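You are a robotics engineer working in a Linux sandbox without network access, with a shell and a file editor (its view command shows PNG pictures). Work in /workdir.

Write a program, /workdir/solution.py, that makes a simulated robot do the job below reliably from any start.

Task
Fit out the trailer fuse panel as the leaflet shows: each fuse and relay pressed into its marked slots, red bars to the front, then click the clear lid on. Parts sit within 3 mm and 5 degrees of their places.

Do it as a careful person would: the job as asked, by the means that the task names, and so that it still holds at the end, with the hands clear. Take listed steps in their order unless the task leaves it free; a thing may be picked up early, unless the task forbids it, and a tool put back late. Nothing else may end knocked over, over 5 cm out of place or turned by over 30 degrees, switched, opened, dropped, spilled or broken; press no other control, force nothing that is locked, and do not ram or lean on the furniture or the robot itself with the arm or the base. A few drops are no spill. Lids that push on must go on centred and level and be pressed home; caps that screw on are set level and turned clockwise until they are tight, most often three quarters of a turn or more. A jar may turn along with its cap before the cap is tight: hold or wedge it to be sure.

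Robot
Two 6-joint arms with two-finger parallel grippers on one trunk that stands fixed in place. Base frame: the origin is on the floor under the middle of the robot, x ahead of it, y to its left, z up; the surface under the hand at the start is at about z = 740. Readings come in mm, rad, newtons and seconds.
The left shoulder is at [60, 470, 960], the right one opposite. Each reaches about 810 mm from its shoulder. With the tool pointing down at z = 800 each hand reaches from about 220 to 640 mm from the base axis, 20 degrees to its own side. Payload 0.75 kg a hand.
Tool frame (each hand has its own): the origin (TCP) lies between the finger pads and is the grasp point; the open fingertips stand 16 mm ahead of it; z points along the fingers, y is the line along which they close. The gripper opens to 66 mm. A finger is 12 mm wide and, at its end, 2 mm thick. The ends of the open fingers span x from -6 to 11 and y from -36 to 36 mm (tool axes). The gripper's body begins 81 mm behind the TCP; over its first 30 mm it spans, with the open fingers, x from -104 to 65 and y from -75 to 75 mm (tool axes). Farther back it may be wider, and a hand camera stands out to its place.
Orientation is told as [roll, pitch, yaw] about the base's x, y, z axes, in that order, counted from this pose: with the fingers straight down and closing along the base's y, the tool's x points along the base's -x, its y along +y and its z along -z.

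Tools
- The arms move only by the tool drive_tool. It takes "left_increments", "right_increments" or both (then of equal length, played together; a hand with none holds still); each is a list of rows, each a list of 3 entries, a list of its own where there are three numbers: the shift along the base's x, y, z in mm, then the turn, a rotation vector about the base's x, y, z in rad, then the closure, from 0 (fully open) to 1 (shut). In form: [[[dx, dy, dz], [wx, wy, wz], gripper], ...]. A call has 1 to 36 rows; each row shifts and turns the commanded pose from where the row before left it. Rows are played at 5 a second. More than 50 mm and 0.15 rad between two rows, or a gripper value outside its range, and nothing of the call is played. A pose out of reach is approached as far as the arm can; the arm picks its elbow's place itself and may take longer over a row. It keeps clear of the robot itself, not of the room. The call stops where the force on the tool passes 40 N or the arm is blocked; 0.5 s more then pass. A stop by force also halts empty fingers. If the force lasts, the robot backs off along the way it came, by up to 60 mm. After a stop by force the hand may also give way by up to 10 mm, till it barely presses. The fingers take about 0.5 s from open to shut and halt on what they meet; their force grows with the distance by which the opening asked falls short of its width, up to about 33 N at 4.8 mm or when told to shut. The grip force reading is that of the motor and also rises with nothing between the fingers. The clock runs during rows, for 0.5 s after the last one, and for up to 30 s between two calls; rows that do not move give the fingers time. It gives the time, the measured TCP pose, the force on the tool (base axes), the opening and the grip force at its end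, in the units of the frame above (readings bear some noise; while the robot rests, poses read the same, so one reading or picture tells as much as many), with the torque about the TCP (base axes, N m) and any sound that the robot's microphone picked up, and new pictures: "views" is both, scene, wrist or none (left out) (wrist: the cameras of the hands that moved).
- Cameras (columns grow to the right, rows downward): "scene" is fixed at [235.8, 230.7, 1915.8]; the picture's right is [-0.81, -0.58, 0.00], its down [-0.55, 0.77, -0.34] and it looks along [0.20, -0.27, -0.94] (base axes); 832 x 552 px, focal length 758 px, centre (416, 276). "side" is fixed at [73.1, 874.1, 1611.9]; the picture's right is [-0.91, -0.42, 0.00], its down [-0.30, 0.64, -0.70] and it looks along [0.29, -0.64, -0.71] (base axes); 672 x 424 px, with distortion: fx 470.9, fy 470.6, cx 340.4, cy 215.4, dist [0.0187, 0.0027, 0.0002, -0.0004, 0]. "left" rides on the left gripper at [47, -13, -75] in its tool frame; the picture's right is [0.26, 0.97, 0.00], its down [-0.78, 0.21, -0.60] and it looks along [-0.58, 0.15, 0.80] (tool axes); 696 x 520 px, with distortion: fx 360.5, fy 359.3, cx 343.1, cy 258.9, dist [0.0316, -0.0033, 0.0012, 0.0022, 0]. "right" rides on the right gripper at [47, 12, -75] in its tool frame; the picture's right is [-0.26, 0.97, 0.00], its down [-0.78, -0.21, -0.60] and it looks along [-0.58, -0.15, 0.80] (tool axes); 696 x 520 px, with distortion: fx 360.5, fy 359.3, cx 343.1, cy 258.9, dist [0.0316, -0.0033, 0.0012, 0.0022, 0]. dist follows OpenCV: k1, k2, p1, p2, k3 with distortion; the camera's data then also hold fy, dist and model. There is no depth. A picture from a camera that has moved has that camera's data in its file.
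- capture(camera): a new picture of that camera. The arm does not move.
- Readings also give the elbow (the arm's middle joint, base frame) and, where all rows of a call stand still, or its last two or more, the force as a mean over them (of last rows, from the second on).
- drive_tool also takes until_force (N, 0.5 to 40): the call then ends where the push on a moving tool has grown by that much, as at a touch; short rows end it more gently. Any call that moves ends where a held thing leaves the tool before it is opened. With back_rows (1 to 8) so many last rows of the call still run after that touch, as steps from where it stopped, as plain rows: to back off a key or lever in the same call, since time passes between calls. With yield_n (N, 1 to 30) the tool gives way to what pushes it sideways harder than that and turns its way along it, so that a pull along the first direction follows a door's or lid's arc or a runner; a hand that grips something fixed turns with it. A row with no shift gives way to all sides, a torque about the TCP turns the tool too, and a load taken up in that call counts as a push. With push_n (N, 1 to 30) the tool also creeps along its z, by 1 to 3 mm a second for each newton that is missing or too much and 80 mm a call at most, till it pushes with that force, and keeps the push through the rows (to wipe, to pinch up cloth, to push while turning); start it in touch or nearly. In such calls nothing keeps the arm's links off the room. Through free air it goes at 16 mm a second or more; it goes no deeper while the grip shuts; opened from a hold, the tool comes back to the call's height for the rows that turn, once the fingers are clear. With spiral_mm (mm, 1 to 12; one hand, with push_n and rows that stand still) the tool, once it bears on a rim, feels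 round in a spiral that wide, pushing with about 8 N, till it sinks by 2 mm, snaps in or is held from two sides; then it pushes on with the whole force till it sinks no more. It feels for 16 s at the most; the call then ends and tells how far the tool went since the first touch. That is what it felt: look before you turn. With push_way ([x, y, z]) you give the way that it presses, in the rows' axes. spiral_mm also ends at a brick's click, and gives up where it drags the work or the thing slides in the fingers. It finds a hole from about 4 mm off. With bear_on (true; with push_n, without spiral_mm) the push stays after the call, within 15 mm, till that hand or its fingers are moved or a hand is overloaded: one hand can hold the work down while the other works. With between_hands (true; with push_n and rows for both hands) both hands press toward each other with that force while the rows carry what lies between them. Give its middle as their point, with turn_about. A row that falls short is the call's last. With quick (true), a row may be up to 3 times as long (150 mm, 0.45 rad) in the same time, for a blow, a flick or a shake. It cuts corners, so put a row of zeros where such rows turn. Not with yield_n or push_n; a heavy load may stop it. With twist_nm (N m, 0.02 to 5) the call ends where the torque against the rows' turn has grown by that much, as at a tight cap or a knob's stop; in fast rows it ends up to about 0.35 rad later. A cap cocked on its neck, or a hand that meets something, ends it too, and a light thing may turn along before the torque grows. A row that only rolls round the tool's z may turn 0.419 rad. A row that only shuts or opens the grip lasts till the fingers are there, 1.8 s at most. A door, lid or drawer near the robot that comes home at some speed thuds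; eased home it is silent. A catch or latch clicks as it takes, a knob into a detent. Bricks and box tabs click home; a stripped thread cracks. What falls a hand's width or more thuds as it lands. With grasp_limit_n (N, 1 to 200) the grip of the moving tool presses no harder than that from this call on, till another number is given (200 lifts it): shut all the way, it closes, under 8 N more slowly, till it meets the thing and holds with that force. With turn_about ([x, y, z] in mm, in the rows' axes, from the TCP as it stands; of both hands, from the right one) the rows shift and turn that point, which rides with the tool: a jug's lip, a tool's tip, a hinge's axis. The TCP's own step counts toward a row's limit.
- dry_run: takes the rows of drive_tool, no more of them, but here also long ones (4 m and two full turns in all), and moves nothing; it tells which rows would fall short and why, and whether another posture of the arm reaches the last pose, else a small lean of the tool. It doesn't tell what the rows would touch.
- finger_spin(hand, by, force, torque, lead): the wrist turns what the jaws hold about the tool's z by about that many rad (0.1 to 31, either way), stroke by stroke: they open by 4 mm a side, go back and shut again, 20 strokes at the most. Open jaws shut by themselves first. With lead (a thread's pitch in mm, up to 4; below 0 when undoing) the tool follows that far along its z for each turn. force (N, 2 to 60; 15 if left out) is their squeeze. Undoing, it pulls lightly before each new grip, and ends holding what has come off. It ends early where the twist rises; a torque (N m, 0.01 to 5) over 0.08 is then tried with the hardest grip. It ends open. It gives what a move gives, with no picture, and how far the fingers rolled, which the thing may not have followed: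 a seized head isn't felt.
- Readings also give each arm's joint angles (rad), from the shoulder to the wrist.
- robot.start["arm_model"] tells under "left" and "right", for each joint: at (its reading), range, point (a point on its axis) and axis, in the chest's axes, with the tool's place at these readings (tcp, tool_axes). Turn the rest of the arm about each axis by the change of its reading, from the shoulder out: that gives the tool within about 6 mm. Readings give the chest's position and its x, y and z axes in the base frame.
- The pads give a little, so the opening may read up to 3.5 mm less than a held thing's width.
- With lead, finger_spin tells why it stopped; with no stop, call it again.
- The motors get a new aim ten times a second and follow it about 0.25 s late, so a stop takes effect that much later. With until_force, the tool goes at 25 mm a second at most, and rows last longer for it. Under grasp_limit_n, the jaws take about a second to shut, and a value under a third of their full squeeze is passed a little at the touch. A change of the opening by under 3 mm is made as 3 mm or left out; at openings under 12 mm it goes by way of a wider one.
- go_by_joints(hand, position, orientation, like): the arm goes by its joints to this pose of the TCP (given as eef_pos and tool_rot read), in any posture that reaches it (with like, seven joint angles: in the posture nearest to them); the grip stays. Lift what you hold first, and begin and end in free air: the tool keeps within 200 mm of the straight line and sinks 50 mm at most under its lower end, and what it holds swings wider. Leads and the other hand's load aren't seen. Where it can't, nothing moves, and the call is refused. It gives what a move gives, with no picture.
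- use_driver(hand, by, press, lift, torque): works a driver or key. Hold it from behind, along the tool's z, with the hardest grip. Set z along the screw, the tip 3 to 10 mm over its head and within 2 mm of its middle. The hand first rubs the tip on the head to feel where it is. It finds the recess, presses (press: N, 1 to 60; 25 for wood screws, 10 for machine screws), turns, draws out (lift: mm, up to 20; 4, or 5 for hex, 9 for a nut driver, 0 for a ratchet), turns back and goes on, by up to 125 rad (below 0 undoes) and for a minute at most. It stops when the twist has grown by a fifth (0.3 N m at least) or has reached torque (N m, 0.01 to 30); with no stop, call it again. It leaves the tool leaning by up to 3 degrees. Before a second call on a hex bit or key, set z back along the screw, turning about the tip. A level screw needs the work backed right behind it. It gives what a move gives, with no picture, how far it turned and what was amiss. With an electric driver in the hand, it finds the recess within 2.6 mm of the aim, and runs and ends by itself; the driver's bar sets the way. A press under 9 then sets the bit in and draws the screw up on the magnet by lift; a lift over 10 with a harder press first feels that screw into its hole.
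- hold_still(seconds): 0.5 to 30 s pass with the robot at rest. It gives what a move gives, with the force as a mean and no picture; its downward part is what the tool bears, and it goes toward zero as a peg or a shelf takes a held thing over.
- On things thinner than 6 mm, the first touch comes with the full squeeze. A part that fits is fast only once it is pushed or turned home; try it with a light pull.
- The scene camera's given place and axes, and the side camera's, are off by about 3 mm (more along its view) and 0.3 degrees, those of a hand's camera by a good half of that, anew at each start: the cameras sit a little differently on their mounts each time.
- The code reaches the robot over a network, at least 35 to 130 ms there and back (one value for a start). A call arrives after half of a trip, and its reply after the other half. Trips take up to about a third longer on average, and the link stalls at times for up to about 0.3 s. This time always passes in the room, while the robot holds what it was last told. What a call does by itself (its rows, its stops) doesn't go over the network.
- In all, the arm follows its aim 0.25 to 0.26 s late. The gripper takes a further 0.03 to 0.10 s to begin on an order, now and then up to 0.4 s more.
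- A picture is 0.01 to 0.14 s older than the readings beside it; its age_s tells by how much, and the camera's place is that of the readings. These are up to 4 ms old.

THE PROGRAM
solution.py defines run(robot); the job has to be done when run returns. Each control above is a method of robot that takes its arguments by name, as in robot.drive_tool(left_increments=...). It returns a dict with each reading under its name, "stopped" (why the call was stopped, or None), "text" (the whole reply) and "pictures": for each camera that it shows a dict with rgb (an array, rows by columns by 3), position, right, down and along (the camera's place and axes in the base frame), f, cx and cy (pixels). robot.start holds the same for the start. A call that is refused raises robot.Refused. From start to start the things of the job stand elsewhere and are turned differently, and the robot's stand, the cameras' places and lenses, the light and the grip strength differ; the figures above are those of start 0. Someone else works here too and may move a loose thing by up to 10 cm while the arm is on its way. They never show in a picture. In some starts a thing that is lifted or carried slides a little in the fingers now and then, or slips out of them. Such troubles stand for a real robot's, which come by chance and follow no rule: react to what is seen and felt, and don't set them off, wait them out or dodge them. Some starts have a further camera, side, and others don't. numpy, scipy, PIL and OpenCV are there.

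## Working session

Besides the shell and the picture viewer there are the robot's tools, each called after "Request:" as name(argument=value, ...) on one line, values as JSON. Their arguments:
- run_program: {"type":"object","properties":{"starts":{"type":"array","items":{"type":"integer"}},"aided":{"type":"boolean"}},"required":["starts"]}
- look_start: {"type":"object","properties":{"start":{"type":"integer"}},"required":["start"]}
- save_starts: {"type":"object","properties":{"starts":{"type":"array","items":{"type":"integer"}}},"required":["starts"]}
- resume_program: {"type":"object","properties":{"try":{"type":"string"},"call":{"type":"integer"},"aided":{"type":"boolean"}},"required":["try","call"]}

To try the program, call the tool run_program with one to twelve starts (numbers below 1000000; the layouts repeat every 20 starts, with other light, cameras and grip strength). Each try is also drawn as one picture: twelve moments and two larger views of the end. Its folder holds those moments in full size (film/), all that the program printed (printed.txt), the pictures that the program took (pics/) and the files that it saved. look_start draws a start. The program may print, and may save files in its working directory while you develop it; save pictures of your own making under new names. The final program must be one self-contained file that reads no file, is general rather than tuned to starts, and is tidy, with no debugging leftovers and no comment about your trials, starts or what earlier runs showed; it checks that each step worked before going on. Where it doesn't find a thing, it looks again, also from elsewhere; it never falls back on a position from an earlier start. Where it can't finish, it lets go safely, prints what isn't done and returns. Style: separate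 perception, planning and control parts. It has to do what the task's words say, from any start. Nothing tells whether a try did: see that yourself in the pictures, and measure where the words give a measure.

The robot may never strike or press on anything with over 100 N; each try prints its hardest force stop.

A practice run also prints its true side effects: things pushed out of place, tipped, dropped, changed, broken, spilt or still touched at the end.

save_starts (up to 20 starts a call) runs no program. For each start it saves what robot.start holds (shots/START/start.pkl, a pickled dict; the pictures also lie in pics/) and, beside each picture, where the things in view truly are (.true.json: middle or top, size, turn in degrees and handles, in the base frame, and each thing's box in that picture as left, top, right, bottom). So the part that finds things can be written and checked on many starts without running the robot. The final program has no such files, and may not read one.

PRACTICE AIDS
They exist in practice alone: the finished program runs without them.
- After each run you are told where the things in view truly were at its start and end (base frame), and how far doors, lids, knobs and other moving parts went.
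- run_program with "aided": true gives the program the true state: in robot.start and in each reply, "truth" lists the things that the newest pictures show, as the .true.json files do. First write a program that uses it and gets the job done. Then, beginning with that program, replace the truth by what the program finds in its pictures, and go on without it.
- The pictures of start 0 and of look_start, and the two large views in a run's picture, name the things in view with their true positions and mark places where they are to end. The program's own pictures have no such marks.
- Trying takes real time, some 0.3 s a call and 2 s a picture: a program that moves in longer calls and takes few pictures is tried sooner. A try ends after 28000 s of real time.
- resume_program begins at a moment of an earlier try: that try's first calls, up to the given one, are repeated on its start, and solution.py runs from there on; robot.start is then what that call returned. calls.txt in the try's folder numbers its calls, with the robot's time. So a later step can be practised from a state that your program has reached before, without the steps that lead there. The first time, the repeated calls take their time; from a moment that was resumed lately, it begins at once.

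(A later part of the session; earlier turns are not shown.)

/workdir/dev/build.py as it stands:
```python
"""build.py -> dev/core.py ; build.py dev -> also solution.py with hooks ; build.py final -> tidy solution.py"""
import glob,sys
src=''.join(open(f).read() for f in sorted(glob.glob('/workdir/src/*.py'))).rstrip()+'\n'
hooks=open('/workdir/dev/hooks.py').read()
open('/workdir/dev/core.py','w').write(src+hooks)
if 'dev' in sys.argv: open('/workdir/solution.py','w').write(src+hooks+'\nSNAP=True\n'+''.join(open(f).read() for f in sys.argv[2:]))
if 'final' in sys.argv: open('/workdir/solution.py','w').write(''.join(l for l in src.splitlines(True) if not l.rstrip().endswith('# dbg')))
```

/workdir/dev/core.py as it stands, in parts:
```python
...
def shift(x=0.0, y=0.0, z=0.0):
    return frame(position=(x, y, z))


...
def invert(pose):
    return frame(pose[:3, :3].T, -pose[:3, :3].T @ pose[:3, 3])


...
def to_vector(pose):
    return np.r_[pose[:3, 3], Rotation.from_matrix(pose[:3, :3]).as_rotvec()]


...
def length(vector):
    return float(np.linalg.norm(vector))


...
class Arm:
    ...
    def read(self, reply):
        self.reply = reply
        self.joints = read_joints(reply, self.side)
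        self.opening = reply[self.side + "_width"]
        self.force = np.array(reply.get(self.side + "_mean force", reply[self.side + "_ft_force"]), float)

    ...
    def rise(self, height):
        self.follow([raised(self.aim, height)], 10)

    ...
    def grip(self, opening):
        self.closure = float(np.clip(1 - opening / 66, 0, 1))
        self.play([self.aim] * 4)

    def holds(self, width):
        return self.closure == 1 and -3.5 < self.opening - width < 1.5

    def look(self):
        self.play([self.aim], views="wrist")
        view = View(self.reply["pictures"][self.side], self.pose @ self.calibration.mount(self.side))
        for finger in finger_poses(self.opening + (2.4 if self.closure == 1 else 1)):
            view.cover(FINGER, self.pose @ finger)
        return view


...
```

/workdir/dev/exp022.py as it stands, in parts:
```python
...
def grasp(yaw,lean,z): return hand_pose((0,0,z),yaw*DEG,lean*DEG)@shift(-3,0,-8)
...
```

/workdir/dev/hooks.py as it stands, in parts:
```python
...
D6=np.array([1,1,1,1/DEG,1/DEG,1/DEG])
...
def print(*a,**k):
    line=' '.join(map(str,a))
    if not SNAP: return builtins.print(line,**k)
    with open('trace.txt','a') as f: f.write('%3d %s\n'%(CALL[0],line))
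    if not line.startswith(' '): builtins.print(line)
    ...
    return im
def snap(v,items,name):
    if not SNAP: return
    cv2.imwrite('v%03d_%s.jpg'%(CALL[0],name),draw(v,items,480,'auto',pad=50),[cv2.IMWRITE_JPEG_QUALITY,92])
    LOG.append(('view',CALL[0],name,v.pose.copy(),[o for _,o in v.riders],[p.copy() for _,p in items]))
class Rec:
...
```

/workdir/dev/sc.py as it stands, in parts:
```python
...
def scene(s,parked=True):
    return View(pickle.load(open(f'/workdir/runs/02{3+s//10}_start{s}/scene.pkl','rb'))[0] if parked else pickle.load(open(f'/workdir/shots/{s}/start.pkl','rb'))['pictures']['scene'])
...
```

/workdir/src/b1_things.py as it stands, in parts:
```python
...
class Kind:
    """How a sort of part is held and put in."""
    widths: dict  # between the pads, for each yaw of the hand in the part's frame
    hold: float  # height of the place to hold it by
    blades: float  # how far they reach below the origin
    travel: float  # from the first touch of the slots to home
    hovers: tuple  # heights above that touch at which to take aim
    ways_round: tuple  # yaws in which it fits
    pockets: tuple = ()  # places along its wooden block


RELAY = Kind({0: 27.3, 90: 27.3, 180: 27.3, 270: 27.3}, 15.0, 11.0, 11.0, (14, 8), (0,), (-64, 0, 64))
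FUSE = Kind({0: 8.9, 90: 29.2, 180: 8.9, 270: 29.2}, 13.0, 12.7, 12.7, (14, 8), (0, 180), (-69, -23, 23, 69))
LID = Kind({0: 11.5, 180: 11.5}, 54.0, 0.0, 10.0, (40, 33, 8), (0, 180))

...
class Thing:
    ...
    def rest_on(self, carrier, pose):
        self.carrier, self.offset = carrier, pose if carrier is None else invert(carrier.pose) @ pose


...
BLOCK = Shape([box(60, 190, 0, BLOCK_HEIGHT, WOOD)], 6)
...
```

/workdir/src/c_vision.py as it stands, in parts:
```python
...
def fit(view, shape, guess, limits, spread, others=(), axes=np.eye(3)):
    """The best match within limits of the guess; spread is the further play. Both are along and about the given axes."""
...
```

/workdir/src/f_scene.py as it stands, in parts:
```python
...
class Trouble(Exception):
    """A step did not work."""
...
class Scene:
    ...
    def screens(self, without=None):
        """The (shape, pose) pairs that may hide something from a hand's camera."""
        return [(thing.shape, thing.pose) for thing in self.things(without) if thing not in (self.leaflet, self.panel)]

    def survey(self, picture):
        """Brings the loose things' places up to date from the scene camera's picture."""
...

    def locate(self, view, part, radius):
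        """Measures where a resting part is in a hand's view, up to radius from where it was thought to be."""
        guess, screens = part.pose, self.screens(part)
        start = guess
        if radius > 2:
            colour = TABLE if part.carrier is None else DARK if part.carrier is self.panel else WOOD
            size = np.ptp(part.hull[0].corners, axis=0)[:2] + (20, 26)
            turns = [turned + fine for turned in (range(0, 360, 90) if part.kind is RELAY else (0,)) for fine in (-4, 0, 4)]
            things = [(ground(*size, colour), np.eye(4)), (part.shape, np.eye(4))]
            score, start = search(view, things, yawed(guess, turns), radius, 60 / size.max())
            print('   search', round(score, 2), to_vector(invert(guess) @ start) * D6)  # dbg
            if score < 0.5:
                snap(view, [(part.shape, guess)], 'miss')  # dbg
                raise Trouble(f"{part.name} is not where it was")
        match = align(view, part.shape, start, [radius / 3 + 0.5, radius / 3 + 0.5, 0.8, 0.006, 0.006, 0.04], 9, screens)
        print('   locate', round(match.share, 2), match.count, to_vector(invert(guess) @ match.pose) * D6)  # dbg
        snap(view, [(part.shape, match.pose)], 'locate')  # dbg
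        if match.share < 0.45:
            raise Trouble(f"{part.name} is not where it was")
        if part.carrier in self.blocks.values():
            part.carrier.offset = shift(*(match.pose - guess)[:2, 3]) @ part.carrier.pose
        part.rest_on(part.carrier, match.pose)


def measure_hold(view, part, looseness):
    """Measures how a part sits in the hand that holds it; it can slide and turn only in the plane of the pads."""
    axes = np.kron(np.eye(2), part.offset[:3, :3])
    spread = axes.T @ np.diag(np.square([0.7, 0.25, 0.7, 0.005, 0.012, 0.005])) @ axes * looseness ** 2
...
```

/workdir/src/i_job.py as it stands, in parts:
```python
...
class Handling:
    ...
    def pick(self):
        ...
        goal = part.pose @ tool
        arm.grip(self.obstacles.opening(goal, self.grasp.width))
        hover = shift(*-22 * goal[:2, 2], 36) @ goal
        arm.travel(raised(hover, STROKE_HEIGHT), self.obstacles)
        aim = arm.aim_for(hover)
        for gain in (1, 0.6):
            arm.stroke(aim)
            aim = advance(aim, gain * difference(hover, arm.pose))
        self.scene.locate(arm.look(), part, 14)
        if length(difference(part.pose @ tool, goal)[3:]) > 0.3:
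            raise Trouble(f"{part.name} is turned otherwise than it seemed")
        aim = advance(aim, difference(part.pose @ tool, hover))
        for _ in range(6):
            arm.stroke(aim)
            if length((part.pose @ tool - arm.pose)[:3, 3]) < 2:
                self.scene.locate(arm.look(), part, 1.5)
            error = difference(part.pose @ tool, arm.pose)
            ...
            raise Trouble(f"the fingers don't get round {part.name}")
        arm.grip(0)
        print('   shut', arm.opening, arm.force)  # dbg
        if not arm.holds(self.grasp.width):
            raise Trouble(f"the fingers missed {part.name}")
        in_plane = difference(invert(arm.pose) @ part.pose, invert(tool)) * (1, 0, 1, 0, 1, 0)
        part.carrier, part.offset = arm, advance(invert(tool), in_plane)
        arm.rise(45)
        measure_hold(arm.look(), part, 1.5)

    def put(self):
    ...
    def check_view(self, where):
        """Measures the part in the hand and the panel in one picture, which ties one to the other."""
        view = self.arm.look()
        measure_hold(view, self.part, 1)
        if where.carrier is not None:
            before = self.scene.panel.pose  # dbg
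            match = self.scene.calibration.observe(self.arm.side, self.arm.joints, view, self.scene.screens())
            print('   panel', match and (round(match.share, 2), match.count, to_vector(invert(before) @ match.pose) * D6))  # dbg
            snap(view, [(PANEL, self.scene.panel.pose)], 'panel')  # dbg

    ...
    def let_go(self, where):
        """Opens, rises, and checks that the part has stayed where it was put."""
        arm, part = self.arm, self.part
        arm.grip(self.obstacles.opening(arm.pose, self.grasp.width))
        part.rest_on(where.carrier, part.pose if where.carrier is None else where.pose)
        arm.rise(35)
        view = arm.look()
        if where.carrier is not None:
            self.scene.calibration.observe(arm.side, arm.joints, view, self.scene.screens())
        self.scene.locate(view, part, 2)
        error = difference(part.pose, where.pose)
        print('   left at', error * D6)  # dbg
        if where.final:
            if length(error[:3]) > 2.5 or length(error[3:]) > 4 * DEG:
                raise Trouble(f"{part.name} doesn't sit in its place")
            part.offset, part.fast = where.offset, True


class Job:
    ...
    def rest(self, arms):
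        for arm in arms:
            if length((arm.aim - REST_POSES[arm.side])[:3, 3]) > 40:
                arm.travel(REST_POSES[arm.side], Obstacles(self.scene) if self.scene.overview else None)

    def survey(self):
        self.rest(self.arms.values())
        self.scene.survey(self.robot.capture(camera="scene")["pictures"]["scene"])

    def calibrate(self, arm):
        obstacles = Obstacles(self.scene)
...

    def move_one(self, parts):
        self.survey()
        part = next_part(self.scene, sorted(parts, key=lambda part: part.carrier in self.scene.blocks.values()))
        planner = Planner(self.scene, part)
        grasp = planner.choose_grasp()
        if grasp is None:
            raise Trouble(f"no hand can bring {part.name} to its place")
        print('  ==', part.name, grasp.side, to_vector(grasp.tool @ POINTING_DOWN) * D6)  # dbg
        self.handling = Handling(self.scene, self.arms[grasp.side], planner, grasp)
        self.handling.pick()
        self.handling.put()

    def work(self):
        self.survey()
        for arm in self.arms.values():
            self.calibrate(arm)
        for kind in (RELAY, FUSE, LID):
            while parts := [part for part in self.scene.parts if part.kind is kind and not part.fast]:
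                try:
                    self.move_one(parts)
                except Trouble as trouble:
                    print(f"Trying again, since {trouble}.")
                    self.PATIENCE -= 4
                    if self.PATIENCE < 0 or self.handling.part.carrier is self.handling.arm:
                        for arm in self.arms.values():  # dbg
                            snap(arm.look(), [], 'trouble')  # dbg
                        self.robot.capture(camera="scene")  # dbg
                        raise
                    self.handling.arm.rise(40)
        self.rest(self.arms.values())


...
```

View /workdir/view/a.png

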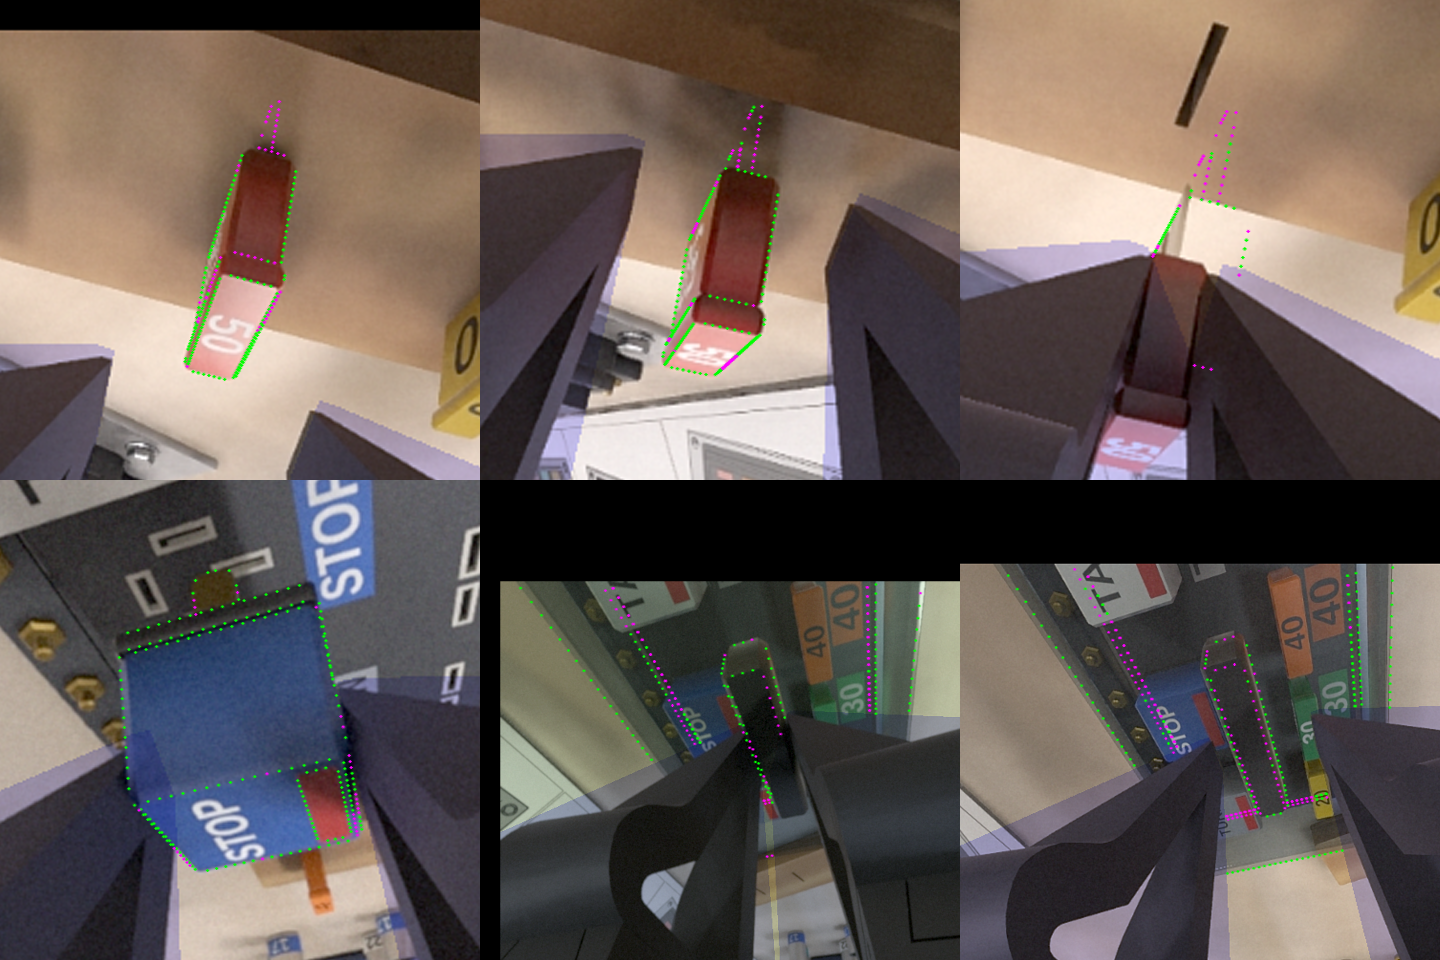

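```bash
cd /workdir && python3 - <<'E'
p='src/f_scene.py'; s=open(p).read()
i=s.index("    def locate(self, view, part, radius):")
s=s[:i]+'''    def locate(self, view, part, radius):
        """Measures where a resting part is in a hand's view, up to radius from where it was thought to be."""
        guess, size = part.pose, length(part.hull[0].corners[0, :2])
        screens = self.screens(part)
        match = fit(view, part.shape, guess, [radius, radius, 1.5, 0, 0, 0.03 + 0.1 * radius / size], [1, 1, 0.8, 0.006, 0.006, 0.5 / size],
                    [screen for screen in screens if radius < 5 or screen[0] is BLOCK])
        print('   locate', round(match.share, 2), match.count, to_vector(invert(guess) @ match.pose) * D6)  # dbg
        snap(view, [(part.shape, match.pose)], 'locate', guess)  # dbg
        if match.share < part.kind.plainness:
            raise Trouble(f"{part.name} is not where it was")
        if part.carrier in self.blocks.values():
            part.carrier.offset = shift(*(match.pose - guess)[:2, 3]) @ part.carrier.pose
        part.rest_on(part.carrier, match.pose)

    def measure_hold(self, view, part):
        """Measures how a part sits in the hand that holds it; it can slide and turn only in the plane of the pads."""
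        for slide in (7, 16):
            match = fit(view, part.shape, part.pose, np.array([1, 0, 1, 0, 0.025, 0]) * slide, [0.7, 0.3, 0.7, 0.006, 0.014, 0.006],
                        self.screens(part), part.offset[:3, :3])
            print('   hold', round(match.share, 2), match.count, to_vector(invert(part.pose) @ match.pose) * D6)  # dbg
            snap(view, [(part.shape, match.pose)], 'hold', part.pose)  # dbg
            if match.share >= part.kind.plainness:
                return part.rest_on(part.carrier, match.pose)
        raise Trouble(f"{part.name} has moved in the fingers")


'''
s=s.replace("if thing not in (self.leaflet, self.panel)]","if thing is not self.leaflet]")
open(p,'w').write(s)

p='src/b1_things.py'; s=open(p).read()
s=s.replace('''    pockets: tuple = ()  # places along its wooden block
''','''    pockets: tuple = ()  # places along its wooden block
    plainness: float = 0.55  # the least share of its edges that a picture of it shows
''')
s=s.replace("LID = Kind({0: 11.5, 180: 11.5}, 54.0, 0.0, 10.0, (40, 33, 8), (0, 180))","LID = Kind({0: 11.5, 180: 11.5}, 54.0, 0.0, 8.0, (40, 33, 8), (0, 180), plainness=0.45)")
open(p,'w').write(s)

p='src/i_job.py'; s=open(p).read()
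s=s.replace("measure_hold(arm.look(), part, 1.5)","self.scene.measure_hold(arm.look(), part)")
s=s.replace("measure_hold(view, self.part, 1)","self.scene.measure_hold(view, self.part)")
s=s.replace("view, self.scene.screens())","view, self.scene.screens(self.scene.panel))")
s=s.replace("self.scene.locate(arm.look(), part, 14)","self.scene.locate(arm.look(), part, 16)")
s=s.replace("self.scene.locate(view, part, 2)","self.scene.locate(view, part, 3)")
i=s.index("                except Trouble as trouble:\n                    print(f\"Trying"); j=s.index("        self.rest(self.arms.values())\n\n\ndef run")
s=s[:i]+'''                except Trouble as trouble:
                    self.recover(trouble)
'''+s[j:]
s=s.replace('''    def work(self):''','''    def recover(self, trouble):
        print(f"Trying again, since {trouble}.")
        self.PATIENCE -= 3
        arm, part = self.handling.arm, self.handling.part
        lost = part.carrier is arm and not arm.holds(self.handling.grasp.width)
        if self.PATIENCE < 0 or lost:
            snap(arm.look(), [], 'trouble')  # dbg
            arm.rise(60)  # dbg
            snap(arm.look(), [], 'trouble')  # dbg
            self.rest([arm])  # dbg
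            self.robot.capture(camera="scene")  # dbg
            raise trouble
        if part.carrier is not arm and arm.closure == 1:
            arm.grip(self.handling.grasp.width + 10)
        arm.rise(40)

    def work(self):''')
s=s.replace('''    def move_one(self, parts):
        self.survey()
''','''    def move_one(self, parts):
        if self.handling and self.handling.part.carrier is self.handling.arm:
            self.scene.measure_hold(self.handling.arm.look(), self.handling.part)
            return self.handling.put()
        self.survey()
''')
open(p,'w').write(s)
p='dev/hooks.py'; s=open(p).read()
s=s.replace("def snap(v,items,name):","def snap(v,items,name,guess=None):").replace("[p.copy() for _,p in items]))","[p.copy() for _,p in items],guess))")
open(p,'w').write(s)
E
grep -n "screens" src/*.py | cut -c1-150; python3 dev/build.py dev
```

```text
src/f_scene.py:128:    def screens(self, without=None):
src/f_scene.py:170:        screens = self.screens(part)
src/f_scene.py:172:                    [screen for screen in screens if radius < 5 or screen[0] is BLOCK])
src/f_scene.py:185:                        self.screens(part), part.offset[:3, :3])
src/i_job.py:73:            match = self.scene.calibration.observe(self.arm.side, self.arm.joints, view, self.scene.screens(self.scene.panel))
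src/i_job.py:150:            self.scene.calibration.observe(arm.side, arm.joints, view, self.scene.screens(self.scene.panel))
src/i_job.py:184:            match = self.scene.calibration.observe(arm.side, arm.joints, view, self.scene.screens(self.scene.panel))
```

Request:
run_program(starts=[0,2,3,4,5,6,8,9,10,11], aided=true)

```text
start 0: the program ran to its end; ended at 418 s after 167 calls; force stops 0; side effects: none; picture: runs/028_start0/film.png
truly, at the start (base frame, mm): plug-in relay middle [510.0, -196.0, 767.0], turned -7.0 degrees; plug-in relay middle [574.0, -203.0, 767.0], turned -97.0 degrees; plug-in relay middle [447.0, -188.0, 767.0], turned 173.0 degrees; maxi fuse middle [610.0, 147.0, 765.0], turned -101.0 degrees; maxi fuse middle [519.0, 166.0, 765.0], turned -101.0 degrees; maxi fuse middle [655.0, 138.0, 765.0], turned -101.0 degrees; maxi fuse middle [565.0, 157.0, 765.0], turned -101.0 degrees; clear panel lid middle [407.0, -9.0, 770.0], turned -86.0 degrees; wooden relay block middle [510.0, -196.0, 750.0], turned -97.0 degrees; socket holder middle [560.0, 670.0, 753.0], turned -90.0 degrees; banded short socket middle [470.0, 450.0, 759.0], turned -135.0 degrees
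truly, at the end (base frame, mm): plug-in relay middle [353.0, -120.0, 754.0], turned 65.0 degrees; plug-in relay middle [574.0, -30.0, 778.0], turned -90.0 degrees; plug-in relay middle [574.0, -82.0, 778.0], turned -90.0 degrees; maxi fuse middle [610.0, 147.0, 765.0], turned -101.0 degrees; maxi fuse middle [519.0, 166.0, 765.0], turned -101.0 degrees; maxi fuse middle [655.0, 138.0, 765.0], turned -101.0 degrees; maxi fuse middle [565.0, 157.0, 765.0], turned -101.0 degrees; clear panel lid middle [407.0, -1.0, 770.0], turned -88.0 degrees; banded short socket middle [470.0, 450.0, 759.0], turned -135.0 degrees; banded short socket middle [460.0, 385.0, 759.0], turned -61.0 degrees; banded short socket middle [545.0, 445.0, 759.0], turned -93.0 degrees; banded short socket middle [535.0, 380.0, 759.0], turned -77.0 degrees; socket holder middle [560.0, 670.0, 753.0], turned -90.0 degrees
Trying again, since the fingers don't get round the TURN relay.
Trying again, since the fingers don't get round the TURN relay.
Trying again, since the TURN relay is not where it was.
Trying again, since the TURN relay is not where it was.
Trying again, since the TURN relay is not where it was.
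Stopped, since the TURN relay is not where it was.
Not fitted: the TURN relay, the 50 A fuse, the 40 A fuse, the 30 A fuse, the 20 A fuse, the lid.

start 2: the program ran to its end; ended at 354 s after 148 calls; force stops 1, the hardest at 40 N; side effects: fp fuse50 is still touched; picture: runs/028_start2/film.png
truly, at the start (base frame, mm): plug-in relay middle [326.0, -279.0, 767.0], turned -18.0 degrees; plug-in relay middle [387.0, -299.0, 767.0], turned -108.0 degrees; plug-in relay middle [265.0, -260.0, 767.0], turned 162.0 degrees; maxi fuse middle [409.0, 164.0, 765.0], turned -83.0 degrees; maxi fuse middle [318.0, 153.0, 765.0], turned -83.0 degrees; maxi fuse middle [455.0, 170.0, 765.0], turned -83.0 degrees; maxi fuse middle [363.0, 159.0, 765.0], turned -83.0 degrees; clear panel lid middle [271.0, -74.0, 770.0], turned -93.0 degrees; wooden relay block middle [326.0, -279.0, 750.0], turned -108.0 degrees; wooden fuse block middle [386.0, 162.0, 750.0], turned -83.0 degrees; fuse panel leaflet middle [606.0, 24.0, 873.0], turned -91.0 degrees; banded short socket middle [310.0, 335.0, 759.0], turned -61.0 degrees; banded short socket middle [385.0, 330.0, 759.0], turned -77.0 degrees; banded deep socket middle [470.0, 330.0, 778.0], turned -109.0 degrees
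truly, at the end (base frame, mm): plug-in relay middle [424.0, -28.0, 778.0], turned -90.0 degrees; plug-in relay middle [424.0, -80.0, 778.0], turned -90.0 degrees; plug-in relay middle [424.0, -132.0, 778.0], turned -90.0 degrees; maxi fuse middle [409.0, 165.0, 765.0], turned -83.0 degrees; maxi fuse middle [317.0, 154.0, 765.0], turned -83.0 degrees; maxi fuse middle [454.0, 170.0, 765.0], turned -83.0 degrees; maxi fuse middle [378.0, -136.0, 777.0], turned -90.0 degrees; clear panel lid middle [271.0, -74.0, 770.0], turned -93.0 degrees; wooden relay block middle [321.0, -281.0, 750.0], turned -108.0 degrees; fuse panel leaflet middle [606.0, 24.0, 873.0], turned -91.0 degrees; wooden fuse block middle [386.0, 162.0, 750.0], turned -83.0 degrees
Trying again, since the 50 A fuse doesn't click home.
Stopped, since the left arm was stopped: stopped in row 5 (left hand): the force on the tool passed its limit at 40 N (the readings are from after the stop); the commanded pose is now the measured one.
Not fitted: the 50 A fuse, the 40 A fuse, the 30 A fuse, the 20 A fuse, the lid.

start 3: the program ran to its end; ended at 650 s after 302 calls; force stops 0; side effects: none; picture: runs/028_start3/film.png
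truly, at the start (base frame, mm): plug-in relay middle [440.0, -211.0, 767.0], turned -13.0 degrees; plug-in relay middle [503.0, -225.0, 767.0], turned -103.0 degrees; plug-in relay middle [378.0, -197.0, 767.0], turned 167.0 degrees; maxi fuse middle [466.0, 222.0, 765.0], turned -61.0 degrees; maxi fuse middle [385.0, 178.0, 765.0], turned -61.0 degrees; maxi fuse middle [507.0, 244.0, 765.0], turned -61.0 degrees; maxi fuse middle [426.0, 200.0, 765.0], turned -61.0 degrees; clear panel lid middle [297.0, 2.0, 770.0], turned -99.0 degrees; wooden fuse block middle [446.0, 211.0, 750.0], turned -61.0 degrees; banded short socket middle [360.0, 385.0, 759.0], turned -61.0 degrees; wooden relay block middle [440.0, -211.0, 750.0], turned -103.0 degrees; banded short socket middle [435.0, 380.0, 759.0], turned -77.0 degrees; banded deep socket middle [520.0, 380.0, 778.0], turned -109.0 degrees; banded short socket middle [370.0, 450.0, 759.0], turned -135.0 degrees; banded short socket middle [445.0, 445.0, 759.0], turned -93.0 degrees; fuse panel leaflet middle [682.0, -89.0, 873.0], turned -83.0 degrees
truly, at the end (base frame, mm): plug-in relay middle [474.0, 22.0, 778.0], turned -90.0 degrees; plug-in relay middle [474.0, -30.0, 778.0], turned -90.0 degrees; plug-in relay middle [474.0, -82.0, 778.0], turned -90.0 degrees; maxi fuse middle [429.0, 27.0, 775.0], turned -90.0 degrees; maxi fuse middle [429.0, -12.0, 775.0], turned -90.0 degrees; maxi fuse middle [429.0, -50.0, 775.0], turned -90.0 degrees; maxi fuse middle [429.0, -86.0, 775.0], turned -90.0 degrees; clear panel lid middle [450.0, -30.0, 792.0], turned -90.0 degrees; banded short socket middle [360.0, 385.0, 759.0], turned -61.0 degrees; banded short socket middle [445.0, 445.0, 759.0], turned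 -93.0 degrees; banded short socket middle [435.0, 380.0, 759.0], turned -77.0 degrees; socket holder middle [460.0, 670.0, 753.0], turned -90.0 degrees; banded deep socket middle [530.0, 450.0, 778.0], turned -125.0 degrees; banded deep socket middle [520.0, 380.0, 778.0], turned -109.0 degrees; wooden relay block middle [433.0, -216.0, 750.0], turned -103.0 degrees; wooden fuse block middle [433.0, 217.0, 750.0], turned -61.0 degrees
Trying again, since the 40 A fuse doesn't sit in its place.
All relays, fuses and the lid are fitted.

start 4: the program ran to its end; ended at 682 s after 318 calls; force stops 0; side effects: none; picture: runs/028_start4/film.png
truly, at the start (base frame, mm): plug-in relay middle [370.0, -179.0, 767.0], turned -19.0 degrees; plug-in relay middle [431.0, -199.0, 767.0], turned -109.0 degrees; plug-in relay middle [310.0, -158.0, 767.0], turned 161.0 degrees; maxi fuse middle [435.0, 228.0, 765.0], turned -51.0 degrees; maxi fuse middle [364.0, 171.0, 765.0], turned -51.0 degrees; maxi fuse middle [471.0, 257.0, 765.0], turned -51.0 degrees; maxi fuse middle [400.0, 199.0, 765.0], turned -51.0 degrees; clear panel lid middle [292.0, 3.0, 770.0], turned -90.0 degrees; wooden relay block middle [370.0, -179.0, 750.0], turned -109.0 degrees; wooden fuse block middle [417.0, 214.0, 750.0], turned -51.0 degrees; fuse panel leaflet middle [673.0, -107.0, 873.0], turned -81.0 degrees
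truly, at the end (base frame, mm): plug-in relay middle [474.0, 72.0, 778.0], turned -90.0 degrees; plug-in relay middle [474.0, 20.0, 778.0], turned -90.0 degrees; plug-in relay middle [474.0, -32.0, 778.0], turned -90.0 degrees; maxi fuse middle [429.0, 78.0, 775.0], turned -90.0 degrees; maxi fuse middle [429.0, 39.0, 775.0], turned -90.0 degrees; maxi fuse middle [429.0, 1.0, 775.0], turned -90.0 degrees; maxi fuse middle [429.0, -37.0, 775.0], turned -90.0 degrees; clear panel lid middle [450.0, 20.0, 792.0], turned -90.0 degrees; banded short socket middle [370.0, 500.0, 759.0], turned -135.0 degrees; banded short socket middle [360.0, 435.0, 759.0], turned -61.0 degrees; banded short socket middle [445.0, 495.0, 759.0], turned -93.0 degrees; banded short socket middle [435.0, 430.0, 759.0], turned -77.0 degrees; banded deep socket middle [530.0, 500.0, 778.0], turned -125.0 degrees; banded deep socket middle [520.0, 430.0, 778.0], turned -109.0 degrees; socket holder middle [460.0, 720.0, 753.0], turned -90.0 degrees; wooden fuse block middle [401.0, 222.0, 750.0], turned -52.0 degrees
Trying again, since the 40 A fuse doesn't click home.
Trying again, since the 20 A fuse doesn't sit in its place.
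All relays, fuses and the lid are fitted.

start 5: the program ran to its end; ended at 712 s after 341 calls; force stops 0; side effects: none; picture: runs/028_start5/film.png
truly, at the start (base frame, mm): plug-in relay middle [355.0, -372.0, 767.0], turned -16.0 degrees; plug-in relay middle [416.0, -390.0, 767.0], turned -106.0 degrees; plug-in relay middle [293.0, -355.0, 767.0], turned 164.0 degrees; maxi fuse middle [405.0, 14.0, 765.0], turned -102.0 degrees; maxi fuse middle [315.0, 33.0, 765.0], turned -102.0 degrees; maxi fuse middle [450.0, 5.0, 765.0], turned -102.0 degrees; maxi fuse middle [360.0, 24.0, 765.0], turned -102.0 degrees; clear panel lid middle [309.0, -186.0, 770.0], turned 99.0 degrees; wooden fuse block middle [383.0, 19.0, 750.0], turned -102.0 degrees; wooden relay block middle [355.0, -372.0, 750.0], turned -106.0 degrees; banded short socket middle [360.0, 235.0, 759.0], turned -61.0 degrees; banded short socket middle [435.0, 230.0, 759.0], turned -77.0 degrees; banded deep socket middle [520.0, 230.0, 778.0], turned -109.0 degrees; banded short socket middle [370.0, 300.0, 759.0], turned -135.0 degrees; banded short socket middle [445.0, 295.0, 759.0], turned -93.0 degrees; banded deep socket middle [530.0, 300.0, 778.0], turned -125.0 degrees
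truly, at the end (base frame, mm): plug-in relay middle [474.0, -128.0, 778.0], turned -90.0 degrees; plug-in relay middle [474.0, -180.0, 778.0], turned -90.0 degrees; plug-in relay middle [474.0, -232.0, 778.0], turned -90.0 degrees; maxi fuse middle [429.0, -124.0, 775.0], turned -90.0 degrees; maxi fuse middle [429.0, -160.0, 775.0], turned -90.0 degrees; maxi fuse middle [429.0, -199.0, 775.0], turned -90.0 degrees; maxi fuse middle [429.0, -238.0, 775.0], turned -90.0 degrees; clear panel lid middle [450.0, -180.0, 792.0], turned 90.0 degrees; wooden relay block middle [351.0, -374.0, 750.0], turned -106.0 degrees; banded short socket middle [370.0, 300.0, 759.0], turned -135.0 degrees; banded short socket middle [445.0, 295.0, 759.0], turned -93.0 degrees; banded short socket middle [360.0, 235.0, 759.0], turned -61.0 degrees; banded short socket middle [435.0, 230.0, 759.0], turned -77.0 degrees; banded deep socket middle [530.0, 300.0, 778.0], turned -125.0 degrees
Trying again, since the 50 A fuse doesn't click home.
Trying again, since the 50 A fuse doesn't click home.
Trying again, since the lid doesn't sit in its place.
All relays, fuses and the lid are fitted.

start 6: the program ran to its end; ended at 634 s after 286 calls; force stops 0; side effects: none; picture: runs/028_start6/film.png
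truly, at the start (base frame, mm): plug-in relay middle [450.0, -248.0, 767.0], turned 15.0 degrees; plug-in relay middle [512.0, -231.0, 767.0], turned -75.0 degrees; plug-in relay middle [388.0, -265.0, 767.0], turned -165.0 degrees; maxi fuse middle [478.0, 153.0, 765.0], turned -92.0 degrees; maxi fuse middle [386.0, 156.0, 765.0], turned -92.0 degrees; maxi fuse middle [524.0, 152.0, 765.0], turned -92.0 degrees; maxi fuse middle [432.0, 154.0, 765.0], turned -92.0 degrees; clear panel lid middle [354.0, 16.0, 770.0], turned -85.0 degrees; wooden fuse block middle [455.0, 154.0, 750.0], turned -92.0 degrees; wooden relay block middle [450.0, -248.0, 750.0], turned -75.0 degrees; banded short socket middle [410.0, 385.0, 759.0], turned -61.0 degrees; banded short socket middle [485.0, 380.0, 759.0], turned -77.0 degrees; banded short socket middle [420.0, 450.0, 759.0], turned -135.0 degrees; banded deep socket middle [570.0, 380.0, 778.0], turned -109.0 degrees; banded short socket middle [495.0, 445.0, 759.0], turned -93.0 degrees
truly, at the end (base frame, mm): plug-in relay middle [524.0, 22.0, 778.0], turned -90.0 degrees; plug-in relay middle [524.0, -30.0, 778.0], turned -90.0 degrees; plug-in relay middle [524.0, -82.0, 778.0], turned -90.0 degrees; maxi fuse middle [479.0, 27.0, 775.0], turned -90.0 degrees; maxi fuse middle [479.0, -11.0, 775.0], turned -90.0 degrees; maxi fuse middle [479.0, -49.0, 775.0], turned -90.0 degrees; maxi fuse middle [479.0, -86.0, 775.0], turned -90.0 degrees; clear panel lid middle [500.0, -30.0, 792.0], turned -90.0 degrees; banded short socket middle [420.0, 450.0, 759.0], turned -135.0 degrees; banded short socket middle [410.0, 385.0, 759.0], turned -61.0 degrees; banded short socket middle [495.0, 445.0, 759.0], turned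 -93.0 degrees; banded short socket middle [485.0, 380.0, 759.0], turned -77.0 degrees; socket holder middle [510.0, 670.0, 753.0], turned -90.0 degrees; banded deep socket middle [580.0, 450.0, 778.0], turned -125.0 degrees; banded deep socket middle [570.0, 380.0, 778.0], turned -109.0 degrees; wooden relay block middle [442.0, -253.0, 750.0], turned -75.0 degrees
All relays, fuses and the lid are fitted.

start 8: the program ran to its end; ended at 691 s after 320 calls; force stops 0; side effects: none; picture: runs/028_start8/film.png
truly, at the start (base frame, mm): plug-in relay middle [371.0, -329.0, 767.0], turned -34.0 degrees; plug-in relay middle [424.0, -365.0, 767.0], turned -124.0 degrees; plug-in relay middle [319.0, -293.0, 767.0], turned 146.0 degrees; maxi fuse middle [393.0, 98.0, 765.0], turned -118.0 degrees; maxi fuse middle [312.0, 141.0, 765.0], turned -118.0 degrees; maxi fuse middle [433.0, 76.0, 765.0], turned -118.0 degrees; maxi fuse middle [352.0, 119.0, 765.0], turned -118.0 degrees; clear panel lid middle [249.0, -67.0, 770.0], turned -93.0 degrees; wooden fuse block middle [373.0, 109.0, 750.0], turned -118.0 degrees; banded short socket middle [385.0, 280.0, 759.0], turned -77.0 degrees; wooden relay block middle [371.0, -329.0, 750.0], turned -124.0 degrees; banded short socket middle [310.0, 285.0, 759.0], turned -61.0 degrees; banded deep socket middle [470.0, 280.0, 778.0], turned -109.0 degrees; fuse panel leaflet middle [657.0, -80.0, 873.0], turned -96.0 degrees; banded short socket middle [395.0, 345.0, 759.0], turned -93.0 degrees; banded short socket middle [320.0, 350.0, 759.0], turned -135.0 degrees
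truly, at the end (base frame, mm): plug-in relay middle [424.0, -78.0, 778.0], turned -90.0 degrees; plug-in relay middle [424.0, -130.0, 778.0], turned -90.0 degrees; plug-in relay middle [424.0, -182.0, 777.0], turned -90.0 degrees; maxi fuse middle [379.0, -73.0, 775.0], turned -90.0 degrees; maxi fuse middle [379.0, -110.0, 775.0], turned -90.0 degrees; maxi fuse middle [379.0, -149.0, 775.0], turned -90.0 degrees; maxi fuse middle [379.0, -188.0, 775.0], turned -90.0 degrees; clear panel lid middle [400.0, -130.0, 792.0], turned -90.0 degrees; banded short socket middle [320.0, 350.0, 759.0], turned -135.0 degrees; socket holder middle [410.0, 570.0, 753.0], turned -90.0 degrees; wooden relay block middle [365.0, -331.0, 750.0], turned -125.0 degrees; banded short socket middle [395.0, 345.0, 759.0], turned -93.0 degrees; banded short socket middle [310.0, 285.0, 759.0], turned -61.0 degrees; banded deep socket middle [480.0, 350.0, 778.0], turned -125.0 degrees; banded short socket middle [385.0, 280.0, 759.0], turned -77.0 degrees; banded deep socket middle [470.0, 280.0, 778.0], turned -109.0 degrees
Trying again, since the 40 A fuse doesn't sit in its place.
Trying again, since the 20 A fuse doesn't sit in its place.
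All relays, fuses and the lid are fitted.

start 9: the program ran to its end; ended at 707 s after 343 calls; force stops 0; side effects: none; picture: runs/028_start9/film.png
truly, at the start (base frame, mm): plug-in relay middle [372.0, -160.0, 767.0], turned 8.0 degrees; plug-in relay middle [436.0, -151.0, 767.0], turned -82.0 degrees; plug-in relay middle [309.0, -169.0, 767.0], turned -172.0 degrees; maxi fuse middle [437.0, 242.0, 765.0], turned -78.0 degrees; maxi fuse middle [348.0, 223.0, 765.0], turned -78.0 degrees; maxi fuse middle [482.0, 252.0, 765.0], turned -78.0 degrees; maxi fuse middle [392.0, 232.0, 765.0], turned -78.0 degrees; clear panel lid middle [300.0, -6.0, 770.0], turned -90.0 degrees; wooden fuse block middle [415.0, 237.0, 750.0], turned -78.0 degrees; wooden relay block middle [372.0, -160.0, 750.0], turned -82.0 degrees; fuse panel leaflet middle [683.0, 128.0, 873.0], turned -84.0 degrees; banded short socket middle [360.0, 435.0, 759.0], turned -61.0 degrees; banded short socket middle [435.0, 430.0, 759.0], turned -77.0 degrees; banded deep socket middle [520.0, 430.0, 778.0], turned -109.0 degrees; banded short socket middle [370.0, 500.0, 759.0], turned -135.0 degrees; banded short socket middle [445.0, 495.0, 759.0], turned -93.0 degrees
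truly, at the end (base frame, mm): plug-in relay middle [474.0, 72.0, 778.0], turned -90.0 degrees; plug-in relay middle [474.0, 20.0, 777.0], turned -90.0 degrees; plug-in relay middle [474.0, -32.0, 778.0], turned -90.0 degrees; maxi fuse middle [429.0, 78.0, 775.0], turned -90.0 degrees; maxi fuse middle [429.0, 38.0, 775.0], turned -90.0 degrees; maxi fuse middle [429.0, 0.0, 775.0], turned -90.0 degrees; maxi fuse middle [429.0, -37.0, 775.0], turned -90.0 degrees; clear panel lid middle [443.0, 20.0, 796.0], turned -90.0 degrees; banded short socket middle [370.0, 500.0, 759.0], turned -135.0 degrees; banded short socket middle [360.0, 435.0, 759.0], turned -61.0 degrees; banded short socket middle [445.0, 495.0, 759.0], turned -93.0 degrees; banded short socket middle [435.0, 430.0, 759.0], turned -77.0 degrees; banded deep socket middle [530.0, 500.0, 778.0], turned -125.0 degrees; banded deep socket middle [520.0, 430.0, 778.0], turned -109.0 degrees; socket holder middle [460.0, 720.0, 753.0], turned -90.0 degrees; wooden fuse block middle [397.0, 243.0, 750.0], turned -78.0 degrees
Trying again, since the 50 A fuse doesn't click home.
Trying again, since the 50 A fuse doesn't sit in its place.
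Trying again, since the 30 A fuse doesn't sit in its place.
Trying again, since the left arm was stopped: stopped in row 4 (left hand): the held thing left the tool; the commanded pose is now the measured one.
Stopped, since the left arm was stopped: stopped in row 4 (left hand): the held thing left the tool; the commanded pose is now the measured one.
Not fitted: the lid.

start 10: the program ran to its end; ended at 777 s after 379 calls; force stops 0; side effects: none; picture: runs/028_start10/film.png
truly, at the start (base frame, mm): plug-in relay middle [444.0, -297.0, 767.0], turned 22.0 degrees; plug-in relay middle [504.0, -273.0, 767.0], turned -68.0 degrees; plug-in relay middle [385.0, -320.0, 767.0], turned -158.0 degrees; maxi fuse middle [467.0, 120.0, 765.0], turned -100.0 degrees; maxi fuse middle [376.0, 135.0, 765.0], turned -100.0 degrees; maxi fuse middle [512.0, 112.0, 765.0], turned -100.0 degrees; maxi fuse middle [421.0, 127.0, 765.0], turned -100.0 degrees; clear panel lid middle [310.0, -66.0, 770.0], turned 72.0 degrees; wooden fuse block middle [444.0, 124.0, 750.0], turned -100.0 degrees; wooden relay block middle [444.0, -297.0, 750.0], turned -68.0 degrees; banded short socket middle [360.0, 335.0, 759.0], turned -61.0 degrees; banded short socket middle [435.0, 330.0, 759.0], turned -77.0 degrees; banded deep socket middle [520.0, 330.0, 778.0], turned -109.0 degrees; banded short socket middle [370.0, 400.0, 759.0], turned -135.0 degrees; fuse panel leaflet middle [682.0, -74.0, 873.0], turned -82.0 degrees; banded short socket middle [445.0, 395.0, 759.0], turned -93.0 degrees
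truly, at the end (base frame, mm): plug-in relay middle [474.0, -29.0, 778.0], turned -89.0 degrees; plug-in relay middle [474.0, -80.0, 778.0], turned -90.0 degrees; plug-in relay middle [474.0, -132.0, 778.0], turned -90.0 degrees; maxi fuse middle [429.0, -24.0, 775.0], turned -90.0 degrees; maxi fuse middle [429.0, -62.0, 775.0], turned -90.0 degrees; maxi fuse middle [429.0, -100.0, 775.0], turned -90.0 degrees; maxi fuse middle [429.0, -138.0, 775.0], turned -90.0 degrees; clear panel lid middle [450.0, -80.0, 792.0], turned 90.0 degrees; banded short socket middle [370.0, 400.0, 759.0], turned -135.0 degrees; banded short socket middle [360.0, 335.0, 759.0], turned -61.0 degrees; banded short socket middle [445.0, 395.0, 759.0], turned -93.0 degrees; socket holder middle [460.0, 620.0, 753.0], turned -90.0 degrees; banded short socket middle [435.0, 330.0, 759.0], turned -77.0 degrees; wooden relay block middle [435.0, -300.0, 750.0], turned -68.0 degrees; banded deep socket middle [530.0, 400.0, 778.0], turned -125.0 degrees; banded deep socket middle [520.0, 330.0, 778.0], turned -109.0 degrees
Trying again, since the 20 A fuse doesn't sit in its place.
Trying again, since the 20 A fuse doesn't sit in its place.
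Trying again, since the 20 A fuse doesn't sit in its place.
Trying again, since the 20 A fuse doesn't click home.
Trying again, since the lid doesn't sit in its place.
Stopped, since the lid doesn't sit in its place.
Not fitted: the lid.

start 11: the program ran to its end; ended at 521 s after 241 calls; force stops 0; side effects: none; picture: runs/028_start11/film.png
truly, at the start (base frame, mm): plug-in relay middle [382.0, -309.0, 767.0], turned -2.0 degrees; plug-in relay middle [446.0, -311.0, 767.0], turned -92.0 degrees; plug-in relay middle [318.0, -307.0, 767.0], turned 178.0 degrees; maxi fuse middle [389.0, 96.0, 765.0], turned -93.0 degrees; maxi fuse middle [297.0, 101.0, 765.0], turned -93.0 degrees; maxi fuse middle [435.0, 94.0, 765.0], turned -93.0 degrees; maxi fuse middle [343.0, 99.0, 765.0], turned -93.0 degrees; clear panel lid middle [245.0, -113.0, 770.0], turned 87.0 degrees; wooden fuse block middle [366.0, 97.0, 750.0], turned -93.0 degrees; wooden relay block middle [382.0, -309.0, 750.0], turned -92.0 degrees; banded short socket middle [385.0, 330.0, 759.0], turned -77.0 degrees; fuse panel leaflet middle [658.0, -54.0, 873.0], turned -84.0 degrees; banded short socket middle [310.0, 335.0, 759.0], turned -61.0 degrees; banded deep socket middle [470.0, 330.0, 778.0], turned -109.0 degrees; banded short socket middle [395.0, 395.0, 759.0], turned -93.0 degrees; banded short socket middle [320.0, 400.0, 759.0], turned -135.0 degrees
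truly, at the end (base frame, mm): plug-in relay middle [424.0, -29.0, 778.0], turned -89.0 degrees; plug-in relay middle [424.0, -80.0, 778.0], turned -90.0 degrees; plug-in relay middle [424.0, -132.0, 778.0], turned -90.0 degrees; maxi fuse middle [379.0, -24.0, 775.0], turned -90.0 degrees; maxi fuse middle [379.0, -62.0, 775.0], turned -90.0 degrees; maxi fuse middle [379.0, -98.0, 775.0], turned -90.0 degrees; maxi fuse middle [379.0, -137.0, 775.0], turned -90.0 degrees; clear panel lid middle [242.0, -124.0, 770.0], turned 84.0 degrees; banded short socket middle [320.0, 400.0, 759.0], turned -135.0 degrees; banded short socket middle [310.0, 335.0, 759.0], turned -61.0 degrees; banded short socket middle [395.0, 395.0, 759.0], turned -93.0 degrees; socket holder middle [410.0, 620.0, 753.0], turned -90.0 degrees; banded short socket middle [385.0, 330.0, 759.0], turned -77.0 degrees; wooden relay block middle [375.0, -311.0, 750.0], turned -91.0 degrees; banded deep socket middle [480.0, 400.0, 778.0], turned -125.0 degrees; banded deep socket middle [470.0, 330.0, 778.0], turned -109.0 degrees
Trying again, since the right arm was stopped: stopped in row 1 (right hand): the held thing left the tool; the commanded pose is now the measured one.
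Stopped, since the right arm was stopped: stopped in row 1 (right hand): the held thing left the tool; the commanded pose is now the measured one.
Not fitted: the lid.
```

```bash
cd /workdir; awk '$1>=108' runs/028_start2/trace.txt | cut -c1-120 | grep -v follow | head -70
```

```text
108    push 3 [ 0.2  0.1 -5.7 -0.1 -0.2  0.1] [-1.8 -1.6  8.5]
109    push 6 [-0.  -0.  -4.7 -0.2 -0.2  0. ] [-2.4 -2.4 12.8]
110    push 10 [-0.  -0.1 -4.1 -0.2 -0.2  0.1] [-2.7 -2.3 17.2]
111    push 14 [ 0.1 -0.3 -3.6 -0.3 -0.3  0. ] [-2.4 -2.6 19.6]
112    !! drive_tool None ['heard: snap']
112    push 18 [-0.  -0.   0.5 -0.3 -0.2  0. ] [ 0.3  1.1 20.3]
113    eased [-0.1 -0.   0.2 -0.  -0.2  0. ] [-1.6 -1.7  7.3]
116    locate 0.83 187 [ 0.   0.  -0.  -0.1  0.   0.1]
116    left at [ 0.  -0.  -0.   0.   0.1  0.1]
118   == the 50 A fuse left [ -2.8   0.   21.1   0.  -40.    0. ]
123    locate 0.77 147 [ 0.9 -1.   0.5 -0.1  0.2 -0.4]
124    reach [ 4.7 -1.7  1.5 -0.2 -0.6 -0.2] [-1.5  1.6  2.5]
126    locate 0.7 135 [ 0.6 -0.1  0.2  0.1 -0.1 -0.3]
126    reach [ 1.   0.4  0.9 -0.1 -0.2  0.1] [-2.   1.5  2.2]
127    shut 7.1 [-1.4  1.5  2. ]
129    hold 0.89 81 [ 0.   0.3 -0.1  0.2 -0.  -0.2]
129    place True [ 57. -21.   0.   0.   0.   0.]
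132    hold 0.88 61 [ 1.9  0.5 -2.6 -0.3  5.4 -0. ]
132    panel (0.99, 116, array([ 0.3, -0.1,  0.5, -0.1, -0. ,  0. ]))
132    hover [-1.  -6.9  6.  -6.  -1.7  0.5]
134    hold 0.73 52 [-0.1  0.   0.4 -0.3 -0.4 -0.2]
134    panel (0.98, 89, array([ 0.1, -0.2,  0.2, -0. , -0.1,  0. ]))
134    hover [ 1.6  2.4 -3.4  0.7 -0.7  0.5]
135    peck [ 0.8  0.8  2.   0.5 -0.1  0.4] [0.1 1.1 2.7]
136    hold 0.78 47 [ 0.4  0.2 -0.3 -0.3  0.9 -0. ]
136    panel (0.97, 114, array([ 0.1,  0. ,  0.2, -0.1, -0.1, -0. ]))
137    push 1 [-0.5  1.5 -7.2 -0.2 -0.   0.3] [0.1 0.4 3.6]
138    push 3 [-0.4  1.9 -5.6 -0.2 -0.   0.3] [0.3 0.5 6. ]
139    push 6 [-0.5  2.  -3.1 -0.3  0.1  0.3] [-0.4 -0.   7.9]
140    push 10 [-0.3  2.6 -1.1  0.1 -0.2  0.3] [-0.2  0.7 13.5]
141    push 14 [-0.3  2.7  1.8  0.1 -0.2  0.2] [ 2.1 -3.1 15.2]
142    push 18 [-0.4  3.   1.8  0.2 -0.4  0.3] [-1.1  2.4 22. ]
143    push 21 [-0.4  3.1  2.1  0.2 -0.3  0.2] [ 1.9 -2.4 24.7]
144    push 24 [-0.4  3.3  2.2  0.3 -0.3  0.1] [ 2.8 -2.5 26.1]
145    push 27 [-0.6  3.1  2.5  0.2 -0.2  0.2] [ 0.9 -1.6 28.7]
146    push 30 [-0.6  3.3  2.7  0.3 -0.2  0.2] [ 0.6 -1.8 30.4]
147    eased [-0.7  3.1  2.4  0.1  0.2  0. ] [ 0.4 -1.4  3.4]
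147 Trying again, since the 50 A fuse doesn't click home.
148    !! drive_tool stopped in row 5 (left hand): the force on the tool passed its limit at 40 N (the readings are from
148 Stopped, since the left arm was stopped: stopped in row 5 (left hand): the force on the tool passed its limit at 40 
148 Not fitted: the 50 A fuse, the 40 A fuse, the 30 A fuse, the 20 A fuse, the lid.
148    cpu 50 s
```

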